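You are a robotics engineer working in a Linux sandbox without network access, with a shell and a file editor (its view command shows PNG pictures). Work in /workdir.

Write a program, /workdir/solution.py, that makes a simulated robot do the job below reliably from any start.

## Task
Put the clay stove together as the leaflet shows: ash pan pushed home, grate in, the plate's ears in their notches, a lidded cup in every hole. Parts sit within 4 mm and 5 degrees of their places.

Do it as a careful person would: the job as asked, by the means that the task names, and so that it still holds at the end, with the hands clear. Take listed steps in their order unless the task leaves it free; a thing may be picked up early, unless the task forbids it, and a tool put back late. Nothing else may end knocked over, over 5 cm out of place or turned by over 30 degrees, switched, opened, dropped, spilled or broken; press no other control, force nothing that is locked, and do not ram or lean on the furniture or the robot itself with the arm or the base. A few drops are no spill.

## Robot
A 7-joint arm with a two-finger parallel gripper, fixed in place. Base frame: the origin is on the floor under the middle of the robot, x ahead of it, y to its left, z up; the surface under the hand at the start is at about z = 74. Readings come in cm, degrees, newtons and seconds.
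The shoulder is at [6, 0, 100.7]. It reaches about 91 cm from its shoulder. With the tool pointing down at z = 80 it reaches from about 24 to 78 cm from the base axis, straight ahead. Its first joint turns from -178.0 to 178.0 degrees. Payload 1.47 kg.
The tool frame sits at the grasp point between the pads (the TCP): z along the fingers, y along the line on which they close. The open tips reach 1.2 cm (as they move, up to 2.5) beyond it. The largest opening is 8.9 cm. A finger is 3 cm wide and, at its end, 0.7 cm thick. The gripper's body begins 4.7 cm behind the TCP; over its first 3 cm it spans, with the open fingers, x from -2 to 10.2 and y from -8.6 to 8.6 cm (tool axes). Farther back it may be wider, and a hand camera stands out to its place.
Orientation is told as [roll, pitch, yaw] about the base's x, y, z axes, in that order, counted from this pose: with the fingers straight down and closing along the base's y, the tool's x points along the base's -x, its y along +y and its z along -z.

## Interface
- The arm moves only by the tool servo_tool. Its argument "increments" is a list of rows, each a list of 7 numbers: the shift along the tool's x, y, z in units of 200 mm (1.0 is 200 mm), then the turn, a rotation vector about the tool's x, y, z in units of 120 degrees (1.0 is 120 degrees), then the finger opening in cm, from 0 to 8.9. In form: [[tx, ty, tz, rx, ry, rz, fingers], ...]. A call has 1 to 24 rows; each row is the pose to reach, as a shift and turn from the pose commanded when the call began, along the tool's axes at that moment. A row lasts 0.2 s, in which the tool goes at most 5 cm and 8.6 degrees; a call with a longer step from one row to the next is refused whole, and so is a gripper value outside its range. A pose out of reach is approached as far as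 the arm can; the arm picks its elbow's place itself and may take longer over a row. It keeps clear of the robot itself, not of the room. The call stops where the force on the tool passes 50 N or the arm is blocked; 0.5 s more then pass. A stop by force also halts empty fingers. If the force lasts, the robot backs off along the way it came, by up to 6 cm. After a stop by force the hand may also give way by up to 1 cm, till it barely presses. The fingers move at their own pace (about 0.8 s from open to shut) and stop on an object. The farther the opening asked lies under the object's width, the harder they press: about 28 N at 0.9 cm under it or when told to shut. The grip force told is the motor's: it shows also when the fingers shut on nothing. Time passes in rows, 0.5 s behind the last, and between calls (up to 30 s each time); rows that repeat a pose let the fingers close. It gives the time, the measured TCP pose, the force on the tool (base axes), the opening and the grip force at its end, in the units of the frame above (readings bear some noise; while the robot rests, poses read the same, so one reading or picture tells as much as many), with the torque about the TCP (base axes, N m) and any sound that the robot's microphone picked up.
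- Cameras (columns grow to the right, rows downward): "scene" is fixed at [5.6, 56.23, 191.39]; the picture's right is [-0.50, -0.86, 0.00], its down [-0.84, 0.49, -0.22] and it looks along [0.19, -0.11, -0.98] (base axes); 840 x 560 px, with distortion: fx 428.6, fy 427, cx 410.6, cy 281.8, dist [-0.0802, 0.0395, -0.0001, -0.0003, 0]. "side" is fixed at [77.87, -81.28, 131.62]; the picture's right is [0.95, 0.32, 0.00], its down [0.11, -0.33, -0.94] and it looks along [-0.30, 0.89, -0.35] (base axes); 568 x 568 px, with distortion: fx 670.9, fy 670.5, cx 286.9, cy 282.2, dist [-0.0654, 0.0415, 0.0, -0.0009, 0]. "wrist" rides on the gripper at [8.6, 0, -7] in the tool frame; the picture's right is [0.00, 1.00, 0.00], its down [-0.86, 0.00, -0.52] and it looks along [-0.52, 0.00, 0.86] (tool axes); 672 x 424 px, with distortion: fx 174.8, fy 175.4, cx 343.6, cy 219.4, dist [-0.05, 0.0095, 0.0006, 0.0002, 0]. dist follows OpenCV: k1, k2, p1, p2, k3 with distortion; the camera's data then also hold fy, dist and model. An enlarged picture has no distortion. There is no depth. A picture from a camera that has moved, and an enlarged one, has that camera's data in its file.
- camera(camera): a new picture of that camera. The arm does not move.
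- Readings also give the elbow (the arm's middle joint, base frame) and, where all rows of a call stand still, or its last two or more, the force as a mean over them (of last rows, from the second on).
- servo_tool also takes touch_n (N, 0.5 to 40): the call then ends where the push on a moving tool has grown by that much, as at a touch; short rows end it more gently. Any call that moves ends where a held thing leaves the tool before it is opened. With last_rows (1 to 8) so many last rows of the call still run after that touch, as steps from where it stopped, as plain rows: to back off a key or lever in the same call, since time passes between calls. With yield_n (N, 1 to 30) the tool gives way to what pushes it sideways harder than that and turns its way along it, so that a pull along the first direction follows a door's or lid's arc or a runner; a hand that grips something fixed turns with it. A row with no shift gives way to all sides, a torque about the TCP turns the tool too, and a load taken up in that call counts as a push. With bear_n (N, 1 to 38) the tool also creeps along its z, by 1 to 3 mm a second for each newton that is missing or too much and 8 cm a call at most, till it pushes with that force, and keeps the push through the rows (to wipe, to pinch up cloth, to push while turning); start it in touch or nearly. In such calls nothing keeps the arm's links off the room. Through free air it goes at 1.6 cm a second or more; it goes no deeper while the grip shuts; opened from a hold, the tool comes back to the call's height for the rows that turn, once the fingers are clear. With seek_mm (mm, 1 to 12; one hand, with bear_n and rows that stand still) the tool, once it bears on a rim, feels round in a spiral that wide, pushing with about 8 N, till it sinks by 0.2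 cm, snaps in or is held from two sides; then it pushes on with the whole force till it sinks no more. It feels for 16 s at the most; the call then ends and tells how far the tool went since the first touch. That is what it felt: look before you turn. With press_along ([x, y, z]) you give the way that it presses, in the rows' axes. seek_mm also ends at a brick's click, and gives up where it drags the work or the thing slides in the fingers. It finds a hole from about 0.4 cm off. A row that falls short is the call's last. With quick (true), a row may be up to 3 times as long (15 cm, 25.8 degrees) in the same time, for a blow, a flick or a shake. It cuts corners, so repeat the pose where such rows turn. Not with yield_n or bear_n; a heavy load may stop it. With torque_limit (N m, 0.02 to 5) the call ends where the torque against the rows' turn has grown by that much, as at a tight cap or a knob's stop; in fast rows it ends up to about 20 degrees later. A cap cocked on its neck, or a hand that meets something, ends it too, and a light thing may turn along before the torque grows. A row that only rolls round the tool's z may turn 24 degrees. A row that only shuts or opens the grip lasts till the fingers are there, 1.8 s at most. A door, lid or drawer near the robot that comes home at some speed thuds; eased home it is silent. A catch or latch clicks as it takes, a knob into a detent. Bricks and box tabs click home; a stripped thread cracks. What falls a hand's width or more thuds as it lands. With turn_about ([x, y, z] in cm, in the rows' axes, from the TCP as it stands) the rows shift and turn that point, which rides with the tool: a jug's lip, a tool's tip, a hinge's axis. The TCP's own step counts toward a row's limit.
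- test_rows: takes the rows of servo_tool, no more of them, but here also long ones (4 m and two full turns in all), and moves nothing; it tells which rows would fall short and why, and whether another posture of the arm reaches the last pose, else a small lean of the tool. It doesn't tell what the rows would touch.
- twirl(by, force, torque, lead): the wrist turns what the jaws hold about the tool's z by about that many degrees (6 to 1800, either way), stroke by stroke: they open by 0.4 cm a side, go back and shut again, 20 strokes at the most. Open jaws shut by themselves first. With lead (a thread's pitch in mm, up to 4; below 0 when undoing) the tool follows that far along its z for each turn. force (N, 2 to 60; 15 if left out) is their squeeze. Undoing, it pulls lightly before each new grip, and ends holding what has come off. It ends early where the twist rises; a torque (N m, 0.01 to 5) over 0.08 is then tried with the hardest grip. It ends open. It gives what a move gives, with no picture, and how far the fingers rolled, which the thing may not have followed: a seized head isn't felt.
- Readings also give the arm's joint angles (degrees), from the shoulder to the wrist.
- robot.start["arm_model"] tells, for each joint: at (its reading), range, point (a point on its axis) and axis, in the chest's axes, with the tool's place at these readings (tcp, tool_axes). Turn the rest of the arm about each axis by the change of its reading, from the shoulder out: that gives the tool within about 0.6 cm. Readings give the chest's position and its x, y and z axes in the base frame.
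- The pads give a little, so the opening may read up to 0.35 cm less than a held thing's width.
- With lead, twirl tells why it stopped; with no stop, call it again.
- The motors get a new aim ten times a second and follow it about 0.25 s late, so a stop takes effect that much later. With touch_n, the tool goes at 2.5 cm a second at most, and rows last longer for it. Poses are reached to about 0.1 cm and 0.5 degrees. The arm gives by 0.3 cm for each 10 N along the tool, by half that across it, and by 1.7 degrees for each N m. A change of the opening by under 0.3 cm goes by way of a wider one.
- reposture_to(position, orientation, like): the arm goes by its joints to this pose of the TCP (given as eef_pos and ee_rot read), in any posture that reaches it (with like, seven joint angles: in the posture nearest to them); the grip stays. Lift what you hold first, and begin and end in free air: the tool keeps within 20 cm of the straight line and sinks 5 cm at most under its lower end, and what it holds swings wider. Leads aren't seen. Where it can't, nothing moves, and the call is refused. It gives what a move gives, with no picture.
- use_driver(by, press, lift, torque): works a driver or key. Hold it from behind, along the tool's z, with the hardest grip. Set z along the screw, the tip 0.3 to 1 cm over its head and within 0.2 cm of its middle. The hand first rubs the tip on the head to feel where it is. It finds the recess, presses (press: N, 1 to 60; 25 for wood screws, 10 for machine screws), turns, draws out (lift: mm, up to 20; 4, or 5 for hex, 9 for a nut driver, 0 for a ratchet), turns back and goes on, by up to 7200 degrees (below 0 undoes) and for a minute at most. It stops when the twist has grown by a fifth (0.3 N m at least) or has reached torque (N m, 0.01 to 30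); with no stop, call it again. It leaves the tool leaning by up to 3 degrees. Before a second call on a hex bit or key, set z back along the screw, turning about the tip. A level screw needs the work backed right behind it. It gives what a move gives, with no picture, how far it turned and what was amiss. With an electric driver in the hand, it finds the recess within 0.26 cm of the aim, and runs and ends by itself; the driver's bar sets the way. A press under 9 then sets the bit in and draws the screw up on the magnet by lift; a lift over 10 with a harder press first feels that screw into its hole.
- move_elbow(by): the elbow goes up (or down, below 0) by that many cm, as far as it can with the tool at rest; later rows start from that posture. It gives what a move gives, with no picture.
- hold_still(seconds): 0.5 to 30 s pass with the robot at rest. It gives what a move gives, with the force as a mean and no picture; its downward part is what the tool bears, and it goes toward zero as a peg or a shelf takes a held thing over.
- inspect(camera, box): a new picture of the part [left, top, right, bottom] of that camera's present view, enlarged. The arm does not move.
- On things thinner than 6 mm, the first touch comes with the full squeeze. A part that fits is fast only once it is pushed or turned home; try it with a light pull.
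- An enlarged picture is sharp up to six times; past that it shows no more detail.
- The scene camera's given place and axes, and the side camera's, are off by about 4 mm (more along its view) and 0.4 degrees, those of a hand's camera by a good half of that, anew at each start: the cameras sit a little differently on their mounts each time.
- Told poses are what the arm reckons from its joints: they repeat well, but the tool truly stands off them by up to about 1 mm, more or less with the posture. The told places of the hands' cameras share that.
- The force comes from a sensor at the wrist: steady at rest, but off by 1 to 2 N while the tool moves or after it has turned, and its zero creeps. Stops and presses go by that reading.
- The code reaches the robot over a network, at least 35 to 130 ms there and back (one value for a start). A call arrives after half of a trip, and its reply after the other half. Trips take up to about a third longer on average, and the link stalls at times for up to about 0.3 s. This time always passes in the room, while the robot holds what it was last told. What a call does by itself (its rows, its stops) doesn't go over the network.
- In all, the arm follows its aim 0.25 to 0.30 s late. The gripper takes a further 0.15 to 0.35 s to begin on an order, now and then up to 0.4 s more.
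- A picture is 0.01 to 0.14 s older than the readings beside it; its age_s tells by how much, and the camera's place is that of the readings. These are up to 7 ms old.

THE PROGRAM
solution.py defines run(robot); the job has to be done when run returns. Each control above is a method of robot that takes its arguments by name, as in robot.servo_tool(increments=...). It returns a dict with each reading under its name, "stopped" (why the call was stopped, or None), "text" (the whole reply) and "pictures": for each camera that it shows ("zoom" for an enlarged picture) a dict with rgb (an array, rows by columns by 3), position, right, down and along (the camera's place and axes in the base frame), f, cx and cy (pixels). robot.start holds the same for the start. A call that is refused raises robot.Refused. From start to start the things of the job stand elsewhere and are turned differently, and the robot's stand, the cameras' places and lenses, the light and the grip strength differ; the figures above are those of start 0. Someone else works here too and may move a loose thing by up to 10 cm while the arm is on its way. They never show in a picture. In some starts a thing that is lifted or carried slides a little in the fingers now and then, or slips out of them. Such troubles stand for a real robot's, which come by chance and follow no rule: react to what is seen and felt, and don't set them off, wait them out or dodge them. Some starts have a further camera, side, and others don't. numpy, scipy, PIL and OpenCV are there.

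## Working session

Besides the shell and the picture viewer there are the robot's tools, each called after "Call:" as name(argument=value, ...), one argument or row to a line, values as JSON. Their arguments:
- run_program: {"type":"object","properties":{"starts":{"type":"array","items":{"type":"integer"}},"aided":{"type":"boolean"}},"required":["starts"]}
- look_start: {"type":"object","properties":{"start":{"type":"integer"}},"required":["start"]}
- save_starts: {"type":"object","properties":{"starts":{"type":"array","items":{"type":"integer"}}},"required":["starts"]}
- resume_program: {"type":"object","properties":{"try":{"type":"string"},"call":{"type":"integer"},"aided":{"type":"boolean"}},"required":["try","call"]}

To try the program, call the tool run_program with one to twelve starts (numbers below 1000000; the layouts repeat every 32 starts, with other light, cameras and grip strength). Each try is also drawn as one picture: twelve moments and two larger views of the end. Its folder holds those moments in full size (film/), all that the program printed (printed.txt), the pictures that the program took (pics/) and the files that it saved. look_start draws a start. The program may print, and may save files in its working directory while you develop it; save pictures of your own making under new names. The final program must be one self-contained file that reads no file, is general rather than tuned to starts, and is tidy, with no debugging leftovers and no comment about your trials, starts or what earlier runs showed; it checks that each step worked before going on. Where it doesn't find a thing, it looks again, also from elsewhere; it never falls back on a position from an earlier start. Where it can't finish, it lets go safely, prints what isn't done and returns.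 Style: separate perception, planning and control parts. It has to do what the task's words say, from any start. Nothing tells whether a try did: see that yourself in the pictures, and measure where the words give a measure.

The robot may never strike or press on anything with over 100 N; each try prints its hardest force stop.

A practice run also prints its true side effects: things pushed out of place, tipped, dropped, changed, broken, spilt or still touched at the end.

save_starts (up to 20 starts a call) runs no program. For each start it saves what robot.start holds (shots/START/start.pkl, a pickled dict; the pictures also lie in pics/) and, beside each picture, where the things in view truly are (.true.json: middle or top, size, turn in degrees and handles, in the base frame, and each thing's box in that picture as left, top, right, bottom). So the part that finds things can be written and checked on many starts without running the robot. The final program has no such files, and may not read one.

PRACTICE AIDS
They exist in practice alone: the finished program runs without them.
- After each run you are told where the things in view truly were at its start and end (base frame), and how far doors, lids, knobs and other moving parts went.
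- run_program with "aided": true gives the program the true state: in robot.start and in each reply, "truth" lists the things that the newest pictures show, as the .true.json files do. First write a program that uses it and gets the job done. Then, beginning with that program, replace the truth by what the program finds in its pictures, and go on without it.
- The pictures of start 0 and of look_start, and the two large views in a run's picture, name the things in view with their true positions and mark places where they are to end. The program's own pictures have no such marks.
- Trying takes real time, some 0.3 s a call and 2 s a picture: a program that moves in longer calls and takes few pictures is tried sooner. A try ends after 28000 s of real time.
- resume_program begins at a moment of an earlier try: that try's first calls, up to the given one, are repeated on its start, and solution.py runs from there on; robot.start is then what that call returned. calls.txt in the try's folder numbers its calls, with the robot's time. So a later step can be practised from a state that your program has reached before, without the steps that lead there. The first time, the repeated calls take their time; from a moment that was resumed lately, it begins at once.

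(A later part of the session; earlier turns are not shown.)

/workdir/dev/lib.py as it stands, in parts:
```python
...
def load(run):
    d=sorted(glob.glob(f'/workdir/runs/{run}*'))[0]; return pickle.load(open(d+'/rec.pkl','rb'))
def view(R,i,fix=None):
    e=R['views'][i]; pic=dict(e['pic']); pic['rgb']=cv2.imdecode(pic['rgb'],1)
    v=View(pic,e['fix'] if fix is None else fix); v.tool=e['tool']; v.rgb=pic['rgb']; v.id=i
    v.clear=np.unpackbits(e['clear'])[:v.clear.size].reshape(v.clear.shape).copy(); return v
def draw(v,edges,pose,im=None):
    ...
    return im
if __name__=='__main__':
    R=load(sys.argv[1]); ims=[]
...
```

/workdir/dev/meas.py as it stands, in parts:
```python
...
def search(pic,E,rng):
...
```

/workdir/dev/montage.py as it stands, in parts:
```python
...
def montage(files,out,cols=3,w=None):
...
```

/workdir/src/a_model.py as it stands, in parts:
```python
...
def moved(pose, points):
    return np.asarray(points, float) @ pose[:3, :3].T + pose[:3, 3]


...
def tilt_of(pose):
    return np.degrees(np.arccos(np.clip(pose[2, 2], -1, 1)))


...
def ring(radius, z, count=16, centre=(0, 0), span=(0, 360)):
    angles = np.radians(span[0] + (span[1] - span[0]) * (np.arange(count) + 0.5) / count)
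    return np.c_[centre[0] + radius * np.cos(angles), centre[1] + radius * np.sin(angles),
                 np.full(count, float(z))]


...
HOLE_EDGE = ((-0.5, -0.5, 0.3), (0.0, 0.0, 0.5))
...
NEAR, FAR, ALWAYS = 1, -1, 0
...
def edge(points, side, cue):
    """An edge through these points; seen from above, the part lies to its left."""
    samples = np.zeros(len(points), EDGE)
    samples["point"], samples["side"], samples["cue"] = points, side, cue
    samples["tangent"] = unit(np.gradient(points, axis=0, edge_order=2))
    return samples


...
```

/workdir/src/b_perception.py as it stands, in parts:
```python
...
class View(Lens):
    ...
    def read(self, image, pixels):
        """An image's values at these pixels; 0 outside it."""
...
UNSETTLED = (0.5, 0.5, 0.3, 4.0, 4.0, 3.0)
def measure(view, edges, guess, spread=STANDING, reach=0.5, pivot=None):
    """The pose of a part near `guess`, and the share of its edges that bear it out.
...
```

Call:
run_program(
  starts=[24,5,12,0],
  aided=true,
)

```text
start 24: the program ran to its end; ended at 276 s after 166 calls; force stops 0; side effects: none; picture: runs/014_start24/film.png
truly, at the start (base frame, cm): clay stove middle [42.5, -12.8, 79.3], turned -84.0 degrees; ash pan middle [29.1, 31.3, 75.6], turned 159.0 degrees; fire grate middle [29.8, 7.4, 75.7], turned -80.0 degrees; mould plate middle [60.6, 28.2, 76.2], turned -106.0 degrees; clay cake cup middle [42.9, -32.8, 75.2], turned -93.0 degrees; clay cup lid middle [34.1, -32.3, 75.7], turned 114.0 degrees; clay cake cup middle [52.5, -37.9, 75.2], turned -94.0 degrees; clay cup lid middle [31.7, -57.4, 75.7], turned 38.0 degrees; clay cake cup middle [52.5, -50.4, 75.2], turned 10.0 degrees; clay cup lid middle [22.3, -31.1, 75.7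], turned 21.0 degrees; clay cake cup middle [24.1, -7.1, 75.2], turned -84.0 degrees; clay cup lid middle [23.1, -22.0, 75.7], turned -141.0 degrees; clay cake cup middle [25.7, -39.5, 75.2], turned -75.0 degrees; clay cup lid middle [23.0, -49.7, 75.7], turned -107.0 degrees; clay cake cup middle [39.7, -43.6, 75.2], turned -99.0 degrees; clay cup lid middle [42.8, -55.1, 75.7], turned 149.0 degrees
truly, at the end (base frame, cm): clay stove middle [42.5, -12.8, 79.3], turned -84.0 degrees; ash pan middle [37.1, -13.5, 76.2], turned -85.0 degrees; fire grate middle [42.7, -12.8, 80.7], turned -119.0 degrees; mould plate middle [42.8, -12.9, 85.9], turned -84.0 degrees; clay cake cup middle [36.5, -37.0, 75.2], turned -86.0 degrees; clay cup lid middle [34.0, -32.2, 75.7], turned 115.0 degrees; clay cake cup middle [52.5, -37.9, 75.2], turned -94.0 degrees; clay cup lid middle [31.7, -57.4, 75.7], turned 38.0 degrees; clay cake cup middle [52.5, -50.4, 75.2], turned 10.0 degrees; clay cup lid middle [22.3, -31.1, 75.7], turned 21.0 degrees; clay cake cup middle [49.6, -12.2, 85.1], turned 178.0 degrees; clay cup lid middle [31.3, -46.0, 75.7], turned -158.0 degrees; clay cake cup middle [25.7, -39.5, 75.2], turned -75.0 degrees; clay cup lid middle [23.0, -49.7, 75.7], turned -107.0 degrees; clay cake cup middle [39.7, -43.6, 75.2], turned -99.0 degrees; clay cup lid middle [42.8, -55.1, 75.7], turned 149.0 degrees
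cup 1: the arm did not arrive: stopped in row 11: the held thing left the tool; the commanded pose is now the measured one
cup 1: the cup could not be measured
cup 2: the cup could not be measured
cup 2: the cup could not be measured
cup 2: the cup could not be measured
cup 2: the cup could not be measured
cup 2: the cup could not be measured
cup 2: the cup could not be measured
cup 2: the cup could not be measured
Not done: cup 2, cup 3, cup 4, cup 5, cup 6, lid 1, lid 2, lid 3, lid 4, lid 5, lid 6

start 5: the program ran to its end; ended at 437 s after 253 calls; force stops 0; side effects: none; picture: runs/014_start5/film.png
truly, at the start (base frame, cm): clay stove middle [55.0, 0.0, 79.3], turned -90.0 degrees; ash pan middle [37.0, 39.7, 75.6], turned -12.0 degrees; fire grate middle [36.7, 14.7, 75.7], turned -94.0 degrees; mould plate middle [59.2, 42.6, 76.2], turned -85.0 degrees; clay cake cup middle [63.4, -20.2, 75.2], turned -62.0 degrees; clay cup lid middle [45.4, -17.8, 75.7], turned -18.0 degrees; clay cake cup middle [64.9, -31.8, 75.2], turned 3.0 degrees; clay cup lid middle [43.5, -25.5, 75.7], turned -90.0 degrees; clay cake cup middle [61.0, -44.5, 75.2], turned -53.0 degrees; clay cup lid middle [54.3, -25.3, 75.7], turned -101.0 degrees; clay cake cup middle [42.5, -49.3, 75.2], turned -13.0 degrees; clay cup lid middle [33.2, -29.4, 75.7], turned -63.0 degrees; clay cake cup middle [51.1, -46.0, 75.2], turned -175.0 degrees; clay cup lid middle [35.6, 0.1, 75.7], turned -76.0 degrees; clay cake cup middle [50.6, -35.9, 75.2], turned -4.0 degrees; clay cup lid middle [40.9, -37.6, 75.7], turned -96.0 degrees
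truly, at the end (base frame, cm): clay stove middle [55.0, 0.0, 79.3], turned -90.0 degrees; ash pan middle [49.5, 0.0, 76.2], turned -90.0 degrees; fire grate middle [55.0, 0.2, 80.7], turned -123.0 degrees; mould plate middle [54.8, 0.2, 85.9], turned -90.0 degrees; clay cake cup middle [61.7, 0.3, 85.1], turned -48.0 degrees; clay cup lid middle [61.8, 0.4, 87.4], turned 14.0 degrees; clay cake cup middle [58.3, 6.2, 85.1], turned -27.0 degrees; clay cup lid middle [51.5, 6.3, 87.4], turned -44.0 degrees; clay cake cup middle [51.5, 6.2, 85.1], turned -26.0 degrees; clay cup lid middle [58.3, -5.5, 87.4], turned -72.0 degrees; clay cake cup middle [48.0, 0.1, 85.1], turned 105.0 degrees; clay cup lid middle [51.5, -5.6, 87.4], turned -26.0 degrees; clay cake cup middle [51.5, -5.6, 85.1], turned -126.0 degrees; clay cup lid middle [58.4, 6.3, 87.4], turned -102.0 degrees; clay cake cup middle [58.3, -5.6, 85.1], turned 88.0 degrees; clay cup lid middle [48.0, 0.2, 87.4], turned -52.0 degrees
The stove is put together.

start 12: the program ran to its end; ended at 333 s after 193 calls; force stops 0; side effects: none; picture: runs/014_start12/film.png
truly, at the start (base frame, cm): clay stove middle [38.0, 48.4, 79.3], turned -47.0 degrees; ash pan middle [-3.0, 75.2, 75.6], turned -131.0 degrees; fire grate middle [10.0, 58.2, 75.7], turned 132.0 degrees; mould plate middle [24.9, 76.5, 76.2], turned 39.0 degrees; clay cake cup middle [31.1, 28.9, 75.2], turned -62.0 degrees; clay cup lid middle [41.6, 14.1, 75.7], turned -122.0 degrees; clay cake cup middle [57.1, 39.5, 75.2], turned -168.0 degrees; clay cup lid middle [67.9, 31.6, 75.7], turned 151.0 degrees; clay cake cup middle [69.1, 4.2, 75.2], turned -49.0 degrees; clay cup lid middle [73.2, 11.5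, 75.7], turned 78.0 degrees; clay cake cup middle [46.7, 25.9, 75.2], turned 164.0 degrees; clay cup lid middle [18.0, 40.8, 75.7], turned 22.0 degrees; clay cake cup middle [34.9, 21.2, 75.2], turned 53.0 degrees; clay cup lid middle [50.6, 11.3, 75.7], turned 54.0 degrees; clay cake cup middle [61.4, 18.4, 75.2], turned -54.0 degrees; clay cup lid middle [60.5, -0.5, 75.7], turned -167.0 degrees
truly, at the end (base frame, cm): clay stove middle [38.0, 48.4, 79.3], turned -47.0 degrees; ash pan middle [33.8, 44.7, 76.2], turned -47.0 degrees; fire grate middle [38.0, 48.3, 80.7], turned 103.0 degrees; mould plate middle [24.9, 76.5, 76.2], turned 39.0 degrees; clay cake cup middle [53.0, 30.8, 75.2], turned -129.0 degrees; clay cup lid middle [41.6, 14.1, 75.7], turned -122.0 degrees; clay cake cup middle [57.1, 39.5, 75.2], turned -168.0 degrees; clay cup lid middle [67.9, 31.6, 75.7], turned 151.0 degrees; clay cake cup middle [69.1, 4.2, 75.2], turned -49.0 degrees; clay cup lid middle [73.2, 11.5, 75.7], turned 78.0 degrees; clay cake cup middle [46.7, 25.9, 75.2], turned 164.0 degrees; clay cup lid middle [15.9, 42.8, 75.7], turned 25.0 degrees; clay cake cup middle [34.9, 21.2, 75.2], turned 53.0 degrees; clay cup lid middle [50.6, 11.3, 75.7], turned 54.0 degrees; clay cake cup middle [61.4, 18.4, 75.2], turned -54.0 degrees; clay cup lid middle [60.5, -0.5, 75.7], turned -167.0 degrees
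grate: the grate does not sit properly
grate: the grate does not sit properly
grate: the grate does not sit properly
grate: the grate does not sit properly
grate: the grate does not sit properly
grate: the grate slipped out
grate: no loose grate is in sight
Not done: grate, mould plate, cup 1, cup 2, cup 3, cup 4, cup 5, cup 6, lid 1, lid 2, lid 3, lid 4, lid 5, lid 6

start 0: the program ran to its end; ended at 284 s after 172 calls; force stops 0; side effects: none; picture: runs/014_start0/film.png
truly, at the start (base frame, cm): clay stove middle [31.8, 46.0, 79.3], turned -45.0 degrees; ash pan middle [-6.6, 62.9, 75.6], turned 21.0 degrees; fire grate middle [7.6, 44.5, 75.7], turned -43.0 degrees; mould plate middle [16.4, 69.9, 76.2], turned -45.0 degrees; clay cake cup middle [63.6, 29.2, 75.2], turned 45.0 degrees; clay cup lid middle [47.4, 57.7, 75.7], turned -153.0 degrees; clay cake cup middle [52.1, 27.5, 75.2], turned -113.0 degrees; clay cup lid middle [40.0, 18.3, 75.7], turned -142.0 degrees; clay cake cup middle [47.7, 12.0, 75.2], turned 48.0 degrees; clay cup lid middle [44.5, 4.1, 75.7], turned 48.0 degrees; clay cake cup middle [43.3, 33.6, 75.2], turned -26.0 degrees; clay cup lid middle [35.8, 11.5, 75.7], turned -136.0 degrees; clay cake cup middle [57.3, 3.6, 75.2], turned 49.0 degrees; clay cup lid middle [18.6, 33.4, 75.7], turned -90.0 degrees; clay cake cup middle [56.0, 18.3, 75.2], turned -65.0 degrees; clay cup lid middle [29.6, 22.6, 75.7], turned -123.0 degrees
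truly, at the end (base frame, cm): clay stove middle [31.8, 46.0, 79.3], turned -45.0 degrees; ash pan middle [27.8, 42.2, 76.2], turned -45.0 degrees; fire grate middle [31.8, 46.2, 80.7], turned -75.0 degrees; mould plate middle [16.4, 69.9, 76.2], turned -45.0 degrees; clay cake cup middle [63.6, 29.2, 75.2], turned 45.0 degrees; clay cup lid middle [47.4, 57.7, 75.7], turned -153.0 degrees; clay cake cup middle [52.1, 27.5, 75.2], turned -113.0 degrees; clay cup lid middle [40.0, 18.3, 75.7], turned -142.0 degrees; clay cake cup middle [47.7, 12.0, 75.2], turned 48.0 degrees; clay cup lid middle [44.5, 4.1, 75.7], turned 48.0 degrees; clay cake cup middle [43.3, 33.6, 75.2], turned -26.0 degrees; clay cup lid middle [35.8, 11.5, 75.7], turned -136.0 degrees; clay cake cup middle [57.3, 3.6, 75.2], turned 49.0 degrees; clay cup lid middle [6.7, 57.6, 75.7], turned -180.0 degrees; clay cake cup middle [56.0, 18.3, 75.2], turned -65.0 degrees; clay cup lid middle [29.6, 22.6, 75.7], turned -123.0 degrees
grate: the grate does not sit properly
grate: the grate does not sit properly
grate: the grate does not sit properly
grate: the grate does not sit properly
grate: the grate does not sit properly
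grate: the grate does not sit properly
grate: the grate does not sit properly
Not done: grate, mould plate, cup 1, cup 2, cup 3, cup 4, cup 5, cup 6, lid 1, lid 2, lid 3, lid 4, lid 5, lid 6
```

```bash
cd /workdir; cat > dev/sum.py <<'E'
import sys,glob,re,numpy as np
for pat in sys.argv[1:]:
  for d in sorted(glob.glob(f'/workdir/runs/{pat}*')):
    try: L=open(d+'/log.txt').read().split('\n')
    except Exception as e: print(d,e); continue
    print('==',d.split('/')[-1],[l for l in L if 'END real' in l])
    for i,l in enumerate(L):
        l=re.sub(' +',' ',l)
        if 'SETBACK' in l or 'REFUSED' in l or 'Error' in l: print('  ',l[:130])
        if 'CHANGED' in l:
            m=re.search(r'\[([-\d.]+), ([-\d.]+), ([-\d.]+)\] yaw (\S+) tilt (\S+)',l)
            if 'stove' in l or (m and m[5]!='None' and float(m[5])>3): print('  ',l[:130])
    bad=[];n=0
    for l in L:
        m=re.search(r'FINAL (.*?) \[(.*?)\] (\S+) (\S+)',l)
        if not m: continue
        name=m[1]; p=np.array(m[2].split(),float); tilt=float(m[4]) if m[4]!='None' else 0; yaw=float(m[3])
        H=[(6.8*np.cos(a),6.8*np.sin(a)) for a in np.radians(np.arange(30,360,60))]
        G={'ash pan':[(0,-5.5,76.2)],'fire grate':[(0,0,80.7)],'mould plate':[(0,0,85.9)],'clay cake cup':[(*h,85.1) for h in H],'clay cup lid':[(*h,87.4) for h in H]}.get(name)
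        if not G: continue
        n+=1; e=min(np.linalg.norm(p-g) for g in G)
        if e>0.25 or tilt>1 or (name in('ash pan','mould plate') and abs((yaw+90)%180-90)>1): bad.append('%s %.2f t%d y%d'%(name[-5:],e,tilt,yaw))
    print('   final',n,bad)
E
python3 dev/sum.py 014 015 016 017
```

```text
== 014_start0 ['[172 284]  END real 362 cpu 11 pics 49']
   [68 144] SETBACK the grate does not sit properly
   [85 166] SETBACK the grate does not sit properly
   [102 189] SETBACK the grate does not sit properly
   [119 212] SETBACK the grate does not sit properly
   [136 235] SETBACK the grate does not sit properly
   [153 258] SETBACK the grate does not sit properly
   [170 281] SETBACK the grate does not sit properly
   final 15 ['h pan 74.00 t0 y0', 'grate 74.00 t0 y-30', 'plate 88.40 t0 y0', 'e cup 88.90 t0 y90', 'p lid 86.65 t0 y-108', 'e cup 86.65 t0 y-68', 'p lid 88.50 t0 y-97', 'e cup 89.39 t0 y93', 'p lid 93.34 t0 y93', 'e cup 84.66 t0 y19', 'p lid 90.16 t0 y-91', 'e cup 94.27 t0 y94', 'p lid 88.23 t0 y-135', 'e cup 89.38 t0 y-20', 'p lid 87.43 t0 y-78']
== 014_start12 ['[193 333]  END real 401 cpu 14 pics 56']
   [94 185] SETBACK the grate does not sit properly
   [111 208] SETBACK the grate does not sit properly
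   [128 231] SETBACK the grate does not sit properly
   [145 254] SETBACK the grate does not sit properly
   [162 277] SETBACK the grate does not sit properly
   [172 289] SETBACK the grate slipped out
   [191 329] SETBACK no loose grate is in sight
   final 15 ['h pan 74.00 t0 y0', 'grate 74.00 t0 y150', 'plate 89.26 t0 y86', 'e cup 85.68 t0 y-82', 'p lid 90.08 t0 y-75', 'e cup 85.12 t0 y-121', 'p lid 90.06 t0 y-162', 'e cup 96.57 t0 y-2', 'p lid 96.88 t0 y125', 'e cup 85.69 t0 y-149', 'p lid 87.40 t0 y72', 'e cup 86.51 t0 y100', 'p lid 91.63 t0 y101', 'e cup 89.80 t0 y-7', 'p lid 97.83 t0 y-120']
== 014_start24 ['[166 276]  END real 356 cpu 13 pics 56']
   [102 206] CHANGED e cup [36.5, -37.0, 75.2] yaw -86.0 tilt 180 z [74.0, 76.4]
   [102 206] SETBACK the arm did not arrive: stopped in row 11: the held thing left the tool; the commanded pose is now the measured 
   [108 213] SETBACK the cup could not be measured
   [128 241] SETBACK the cup could not be measured
   [134 246] SETBACK the cup could not be measured
   [140 252] SETBACK the cup could not be measured
   [146 257] SETBACK the cup could not be measured
   [152 262] SETBACK the cup could not be measured
   [158 267] SETBACK the cup could not be measured
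   [164 273] SETBACK the cup could not be measured
   final 15 ['h pan 74.00 t0 y-1', 'grate 74.00 t0 y-35', 'plate 74.00 t0 y0', 'e cup 85.87 t180 y-2', 'p lid 86.90 t0 y-161', 'e cup 86.37 t0 y-10', 'p lid 94.25 t0 y122', 'e cup 90.03 t0 y94', 'p lid 88.29 t0 y105', 'e cup 74.00 t0 y-98', 'p lid 90.24 t0 y-74', 'e cup 87.50 t0 y9', 'p lid 92.55 t0 y-23', 'e cup 87.43 t0 y-15', 'p lid 93.04 t0 y-127']
== 014_start5 ['[253 436]  END real 560 cpu 16 pics 72']
   final 15 ['h pan 74.00 t0 y0', 'grate 74.00 t0 y-33', 'plate 74.00 t0 y0', 'e cup 74.00 t0 y42', 'p lid 74.00 t0 y104', 'e cup 74.00 t0 y63', 'p lid 74.00 t0 y46', 'e cup 74.00 t0 y64', 'p lid 74.00 t0 y18', 'e cup 74.00 t0 y-165', 'p lid 74.00 t0 y64', 'e cup 74.00 t0 y-36', 'p lid 74.00 t0 y-12', 'e cup 74.00 t0 y178', 'p lid 74.00 t0 y38']
```

```bash
cd /workdir; sed -i 's/p=np.array(m\[2\].split(),float);/p=np.array(m[2].split(),float)+[0,0,74];/; s/print(.   final.,n,bad)/print("   final",n,len(bad),bad[:5])/' dev/sum.py; cat > dev/lg.sh <<'E'
#!/bin/bash
# lg.sh run from to
awk -v a=$2 -v b=$3 '{n=substr($1,2)+0; if(n>=a&&n<=b)print}' /workdir/runs/$1*/log.txt | grep -v 'FINAL\| miss ' | sed 's/  */ /g; s/STOP stopped in/STOP/; s/the force on the tool changed by as much as was asked.*/touch/; s/, /,/g' | cut -c1-${4:-170}
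E
chmod +x dev/lg.sh; grep -h 'calibrate\|measure.*\(grate\|plate\|pan\)' runs/014_start{0,5,24}/log.txt | sed 's/  */ /g' | cut -c1-190 | awk 'NR<9||NR>26'; dev/lg.sh 014_start24 100 108; python3 dev/lib.py 014_start0 62 68
```

```text
[14 34] calibrate [-0.01 -0.03 -0.26] [-0.24 0.04 0.02] [31.79 46.06 74. ] yaw -45.32 share 0.81 err [-0.01 0.06 -0. ] dyaw -0.3 true tilt 0
[33 69] measure pic 33 ash pan [-6.59 63. 74. ] yaw 20.5 tilt 0.0 share 0.64 moved [ 0.12 -0.18 -0. ] err [ 0.01 0.1 -0. ] dyaw -0.5 true tilt 0
[40 87] measure pic 40 ash pan [15.66 30.04 78.22] yaw -45.2 tilt 0.0 share 0.90 moved [-0.06 -0. 0.16] err [-0.05 0.03 0.12] dyaw -0.2 true tilt 0
[47 102] measure pic 47 ash pan [21.27 35.65 74.74] yaw -45.3 tilt 1.5 share 0.90 moved [-0.18 -0.23 -0.02] err [-0.16 -0.17 0.34] dyaw -0.3 true tilt 2
[54 118] measure pic 54 ash pan [27.93 42.36 74.6 ] yaw -45.0 tilt 0.1 share 0.62 moved [0.06 0.18 0.01] err [0.14 0.16 0. ] dyaw -0.0 true tilt 0
[57 124] measure pic 57 grate [ 7.6 44.54 74.01] yaw 0.0 tilt 0.0 share 0.97 moved [0.03 0.08 0.01] err [-0. 0.04 0.01] dyaw 0.0 true tilt 0
[62 133] measure pic 62 grate [31.68 46.17 85.54] yaw -30.2 tilt 0.0 share 0.95 moved [ 0.01 -0.07 0.06] err [-0.03 0.08 0.04] dyaw 0.0 true tilt 0
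[68 144] measure pic 68 grate [31.77 46.38 79.32] yaw -30.1 tilt 0.7 share 0.87 moved [-0.02 0.26 0.25] err [-0.04 0.16 0.32] dyaw 0.0 true tilt 0
[14 30] calibrate [ 0.12 -0.01 -0.13] [-0.05 0.04 -0.05] [54.97 0.07 73.99] yaw -89.99 share 0.88 err [-0.03 0.07 -0.01] dyaw 0.0 true tilt 0
[31 58] measure pic 31 ash pan [37.04 39.76 74. ] yaw -12.2 tilt 0.0 share 0.65 moved [-0.12 -0.19 -0. ] err [ 0.04 0.06 -0. ] dyaw -0.2 true tilt 0
[38 75] measure pic 38 ash pan [32.13 0.11 77.38] yaw -89.9 tilt 3.4 share 0.83 moved [-0.01 0.08 -0.57] err [ 0.02 0.11 -0.12] dyaw 0.1 true tilt 4
[45 90] measure pic 45 ash pan [39.93 0.03 74.49] yaw -89.8 tilt 0.4 share 0.90 moved [-0.44 -0.1 -0.06] err [-0.36 0.03 0.09] dyaw 0.2 true tilt 2
[52 106] measure pic 52 ash pan [49.52 -0.01 74.6 ] yaw -90.4 tilt 0.3 share 0.73 moved [ 0.05 -0.08 0.01] err [ 0.03 0.09 -0. ] dyaw -0.4 true tilt 0
[56 112] measure pic 56 grate [36.62 14.77 74. ] yaw -0.4 tilt 0.0 share 0.99 moved [ 0. -0.02 -0. ] err [-0.08 0.07 -0. ] dyaw 0.0 true tilt 0
[61 121] measure pic 61 grate [54.97 0.15 85.45] yaw -30.0 tilt 0.7 share 1.00 moved [ 0.01 -0.07 0.06] err [-0.03 0.05 0.05] dyaw 0.0 true tilt 0
[67 132] measure pic 67 grate [55.1 0.21 79.03] yaw -29.9 tilt 1.3 share 0.85 moved [ 0.03 0.08 -0.01] err [0.14 0.02 0.03] dyaw 0.0 true tilt 0
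[70 136] measure pic 70 mould plate [59.2 42.66 74.01] yaw 95.3 tilt 0.0 share 0.90 moved [-0.06 0.05 0.01] err [0. 0.06 0.01] dyaw 0.3 true tilt 0
[75 148] measure pic 75 mould plate [54.89 0.15 87.17] yaw 90.2 tilt 0.5 share 0.84 moved [ 0.02 -0.07 0.05] err [-0.02 0.05 0.07] dyaw 0.2 true tilt 0
[81 158] measure pic 81 mould plate [54.96 0.21 83.73] yaw 90.2 tilt 0.5 share 0.75 moved [-0.02 0.09 -0.06] err [-0.06 -0. 0.03] dyaw 0.2 true tilt 0
[14 31] calibrate [ 0.22 -0.14 -0.2 ] [-0.09 -0.15 -0.19] [ 42.56 -12.84 73.99] yaw -84.11 share 0.82 err [ 0.06 -0.04 -0.01] dyaw -0.1 true tilt 0
[44 86] measure pic 44 ash pan [29.23 31.35 74. ] yaw 159.7 tilt 0.0 share 0.95 moved [0.08 0.29 0. ] err [0.13 0.05 0. ] dyaw 0.7 true tilt 0
[50 103] measure pic 50 ash pan [ 19.9 -15.06 78.19] yaw -84.3 tilt 1.0 share 0.79 moved [0.04 0.03 0.12] err [0.01 0.04 0.09] dyaw -0.3 true tilt 0
[57 118] measure pic 57 ash pan [ 27.68 -14.38 74.69] yaw -84.2 tilt 0.9 share 0.92 moved [-0.39 -0.07 -0.02] err [-0.34 0.02 0.29] dyaw -0.2 true tilt 2
[64 134] measure pic 64 ash pan [ 37.24 -13.46 74.59] yaw -84.4 tilt 0.2 share 0.64 moved [ 0.2 -0.06 0.01] err [ 0.14 0.04 -0.01] dyaw 0.6 true tilt 0
[68 142] measure pic 68 grate [29.88 7.33 74.01] yaw -0.0 tilt 0.0 share 1.00 moved [0.05 0.01 0.01] err [ 0.08 -0.07 0.01] dyaw 0.0 true tilt 0
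[73 151] measure pic 73 grate [ 42.59 -12.9 85.55] yaw -39.4 tilt 0.0 share 1.00 moved [-0.06 -0.01 0.05] err [-0.01 -0.09 0.15] dyaw 0.0 true tilt 0
[79 162] measure pic 79 grate [ 42.74 -12.89 79.07] yaw -39.4 tilt 0.5 share 0.91 moved [ 0.15 -0.04 -0.05] err [ 0.05 -0.09 0.07] dyaw 0.0 true tilt 0
[84 171] measure pic 84 mould plate [60.57 28.2 74.01] yaw 74.0 tilt 0.0 share 0.80 moved [-0.38 0.17 0.01] err [-0.02 -0. 0.01] dyaw -0.0 true tilt 0
[89 183] measure pic 89 mould plate [ 42.7 -12.85 87.2 ] yaw 96.0 tilt 0.8 share 0.81 moved [-0.05 -0.04 -0.01] err [0.1 0.04 0.1 ] dyaw 0.0 true tilt 0
[95 193] measure pic 95 mould plate [ 42.74 -12.89 83.76] yaw 96.1 tilt 0.3 share 0.90 moved [ 0.12 -0.04 0.01] err [0.03 0.01 0.06] dyaw 0.1 true tilt 0
[100 202] . servo 10 6 [43.02,-32.86,77.69] [-0.2,-10.0,120.3] F [-0.3,0.3,-0.1] w 6.8 q [-22,29,-23,112,18,52,4] 
[101 203] . servo 1 [43.02,-32.86,77.7] [-0.2,-10.0,120.3] F [-0.3,0.3,0.3] w 5.4 q [-22,29,-23,112,18,52,4] 
[101 203] > draw_clear
[101 203] > put
[102 206] . servo 14 [47.21,-23.99,90.64] [-0.3,-9.8,136.4] F [0.7,2.0,-0.4] w 4.08 q [-12,13,-21,110,7,67,8] STOP row 11: the held thing left the tool; the commanded pos
[102 206] CHANGED e cup [36.5,-37.0,75.2] yaw -86.0 tilt 180 z [74.0,76.4]
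[102 206] SETBACK the arm did not arrive: stopped in row 11: the held thing left the tool; the commanded pose is now the measured one
[102 206] > recover
[102 206] > free_hand
[103 207] . servo 1 [47.1,-24.27,90.64] [0.0,-9.8,136.1] F [0.0,0.1,-0.2] w 5.4 q [-12,13,-21,110,7,67,8] 
[104 208] . servo 6 [47.09,-24.25,96.61] [0.1,-9.8,136.1] F [-0.1,0.0,-0.6] w 5.4 q [-12,10,-21,104,5,76,9] 
[105 208] world pic 105 cup(42.6,9.0) cup(26.0,-39.6) cup(39.8,-43.5) cup(52.6,-37.9) cup(52.4,-50.3) lid(22.4,-31.0) lid(23.0,-49.3) lid(31.5,-45.4) lid(31.7,-57.1) lid(
[105 208] > fit_cup
[105 208] > seat cup
[105 208] > pick cup[42.65 8.95 74. ]
[106 213] . servo 18 [42.99,8.93,82.31] [0.3,0.2,-135.7] F [0.2,0.3,-0.2] w 6.8 q [12,-2,2,147,0,36,-30] 
[106 213] CHANGED e cup [41.0,8.6,75.2] yaw -173.0 tilt 0 z [74.0,76.4]
[107 213] CHANGED e cup [39.8,8.5,75.2] yaw -173.0 tilt 0 z [74.0,76.4]
[107 213] world pic 107 cup(41.0,8.5) cup(26.0,-39.6) cup(39.8,-43.5) cup(52.6,-37.9) cup(52.4,-50.3) lid(22.4,-31.0) lid(23.0,-49.3) lid(31.5,-45.4) lid(31.7,-57.1) lid(
[108 213] CHANGED e cup [37.6,8.1,75.2] yaw -173.0 tilt 0 z [74.0,76.4]
[108 213] measure pic 108 cup [40.52 8.84 74. ] yaw 0.0 tilt 0.0 share 0.09 moved [-0.5 0.31 -0. ] err [ 2.92 0.74 -0. ] dyaw 0.0 true tilt 0
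[108 213] SETBACK the cup could not be measured
[108 213] > recover
[108 213] > free_hand
```

View /workdir/view/m.jpg

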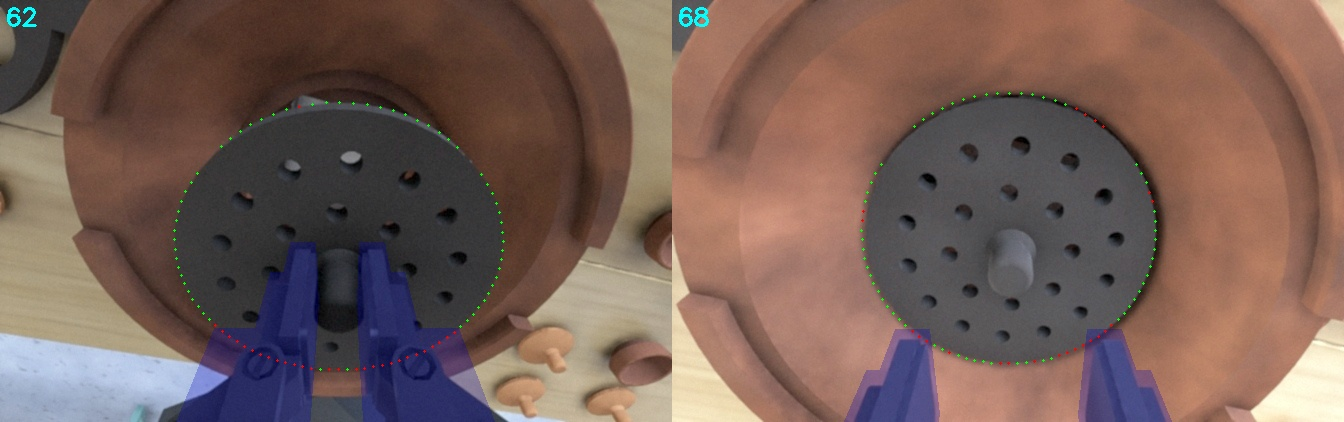

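```bash
cd /workdir; cat > dev/t_seated.py <<'E'
exec(open('dev/lib.py').read().split("if __name__")[0])
for E in [edge(ring(6.28,0.98,90),ALWAYS,HOLE_EDGE)]:
 for run in ('013','014_start0','014_start5','014_start12','014_start24'):
  R=load(run)
  for r in [r for r in R['rec'] if r['kind']=='grate' and 78<r['guess'][2,3]<80][:3]:
    v=view(R,r['id']); p,s=measure(v,E,r['guess'],UNSETTLED)
    o=[o for o in r['truth'] if o['name']=='fire grate'][0]
    print(run,r['id'],moved(p,(0,0,1.7))-o['centre'],'%.1f %.2f'%(tilt_of(p),s))
R=load('014_start24')
montage([draw(view(R,i),None,None) for i in (127,128)],'view/m.jpg',2,672)
E
python3 dev/t_seated.py; dev/lg.sh 014_start12 166 173
```

```text
013 62 [0.02 0.02 0.07] 0.2 0.98
014_start0 68 [0.01 0.1  0.28] 1.0 0.88
014_start0 74 [-0.02  0.09  0.28] 1.0 0.87
014_start0 85 [0.   0.1  0.27] 1.0 0.88
014_start5 67 [ 0.02 -0.01  0.06] 0.1 0.98
014_start12 94 [-0.06 -0.08  0.05] 0.6 0.80
014_start12 100 [-0.03 -0.07  0.07] 0.8 0.82
014_start12 111 [-0.07 -0.08  0.06] 1.0 0.86
014_start24 79 [ 0.05 -0.11  0.11] 0.4 0.82
[166 282] . servo 4 [38.24,48.32,90.6] [0.1,-0.2,-122.0] F [0.2,-0.2,-0.1] w 4.48 q [56,24,0,95,0,61,-1] 
[167 282] world pic 167 grate(38.1,48.4) plate(24.8,76.6) cup(53.1,30.6) cup(34.7,21.3) cup(46.5,26.0) cup(57.2,39.5) cup(61.3,18.4) cup(68.9,4.2) lid(15.9,42.7) lid(41.0
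[168 282] measure pic 168 grate [38.13 48.39 79.33] yaw -32.0 tilt 3.0 share 0.69 moved [ 0. -0.02 -0. ] err [0.31 0.05 0.33] dyaw 0.0 true tilt 0
[169 283] . servo 4 [38.22,48.29,86.74] [0.1,-0.2,-122.0] F [0.1,-0.1,0.0] w 4.48 q [56,27,1,98,-1,56,-1] 
[170 286] . servo 10 6 [38.22,48.28,83.26] [0.1,-0.2,-122.0] F [0.1,0.0,0.0] w 4.48 q [56,30,1,99,-1,51,-1] 
[171 287] . servo 1 [38.13,48.39,83.3] [0.1,-0.2,-122.0] F [-1.8,1.9,0.0] w 1.76 q [56,30,1,99,-1,51,-1] 
[171 287] > draw_clear
[171 287] > put
[172 289] . servo 5 [37.87,48.34,89.51] [0.2,0.2,-122.0] F [0.1,0.0,0.3] w 0.59 q [55,24,2,97,-1,59,-1] 
[172 289] SETBACK the grate slipped out
[172 289] > recover
[172 289] > free_hand
[173 290] . servo 1 [37.88,48.3,89.45] [0.2,0.2,-122.0] F [0.0,-0.2,-0.1] w 1.88 q [55,24,2,97,-1,59,-1] 
```

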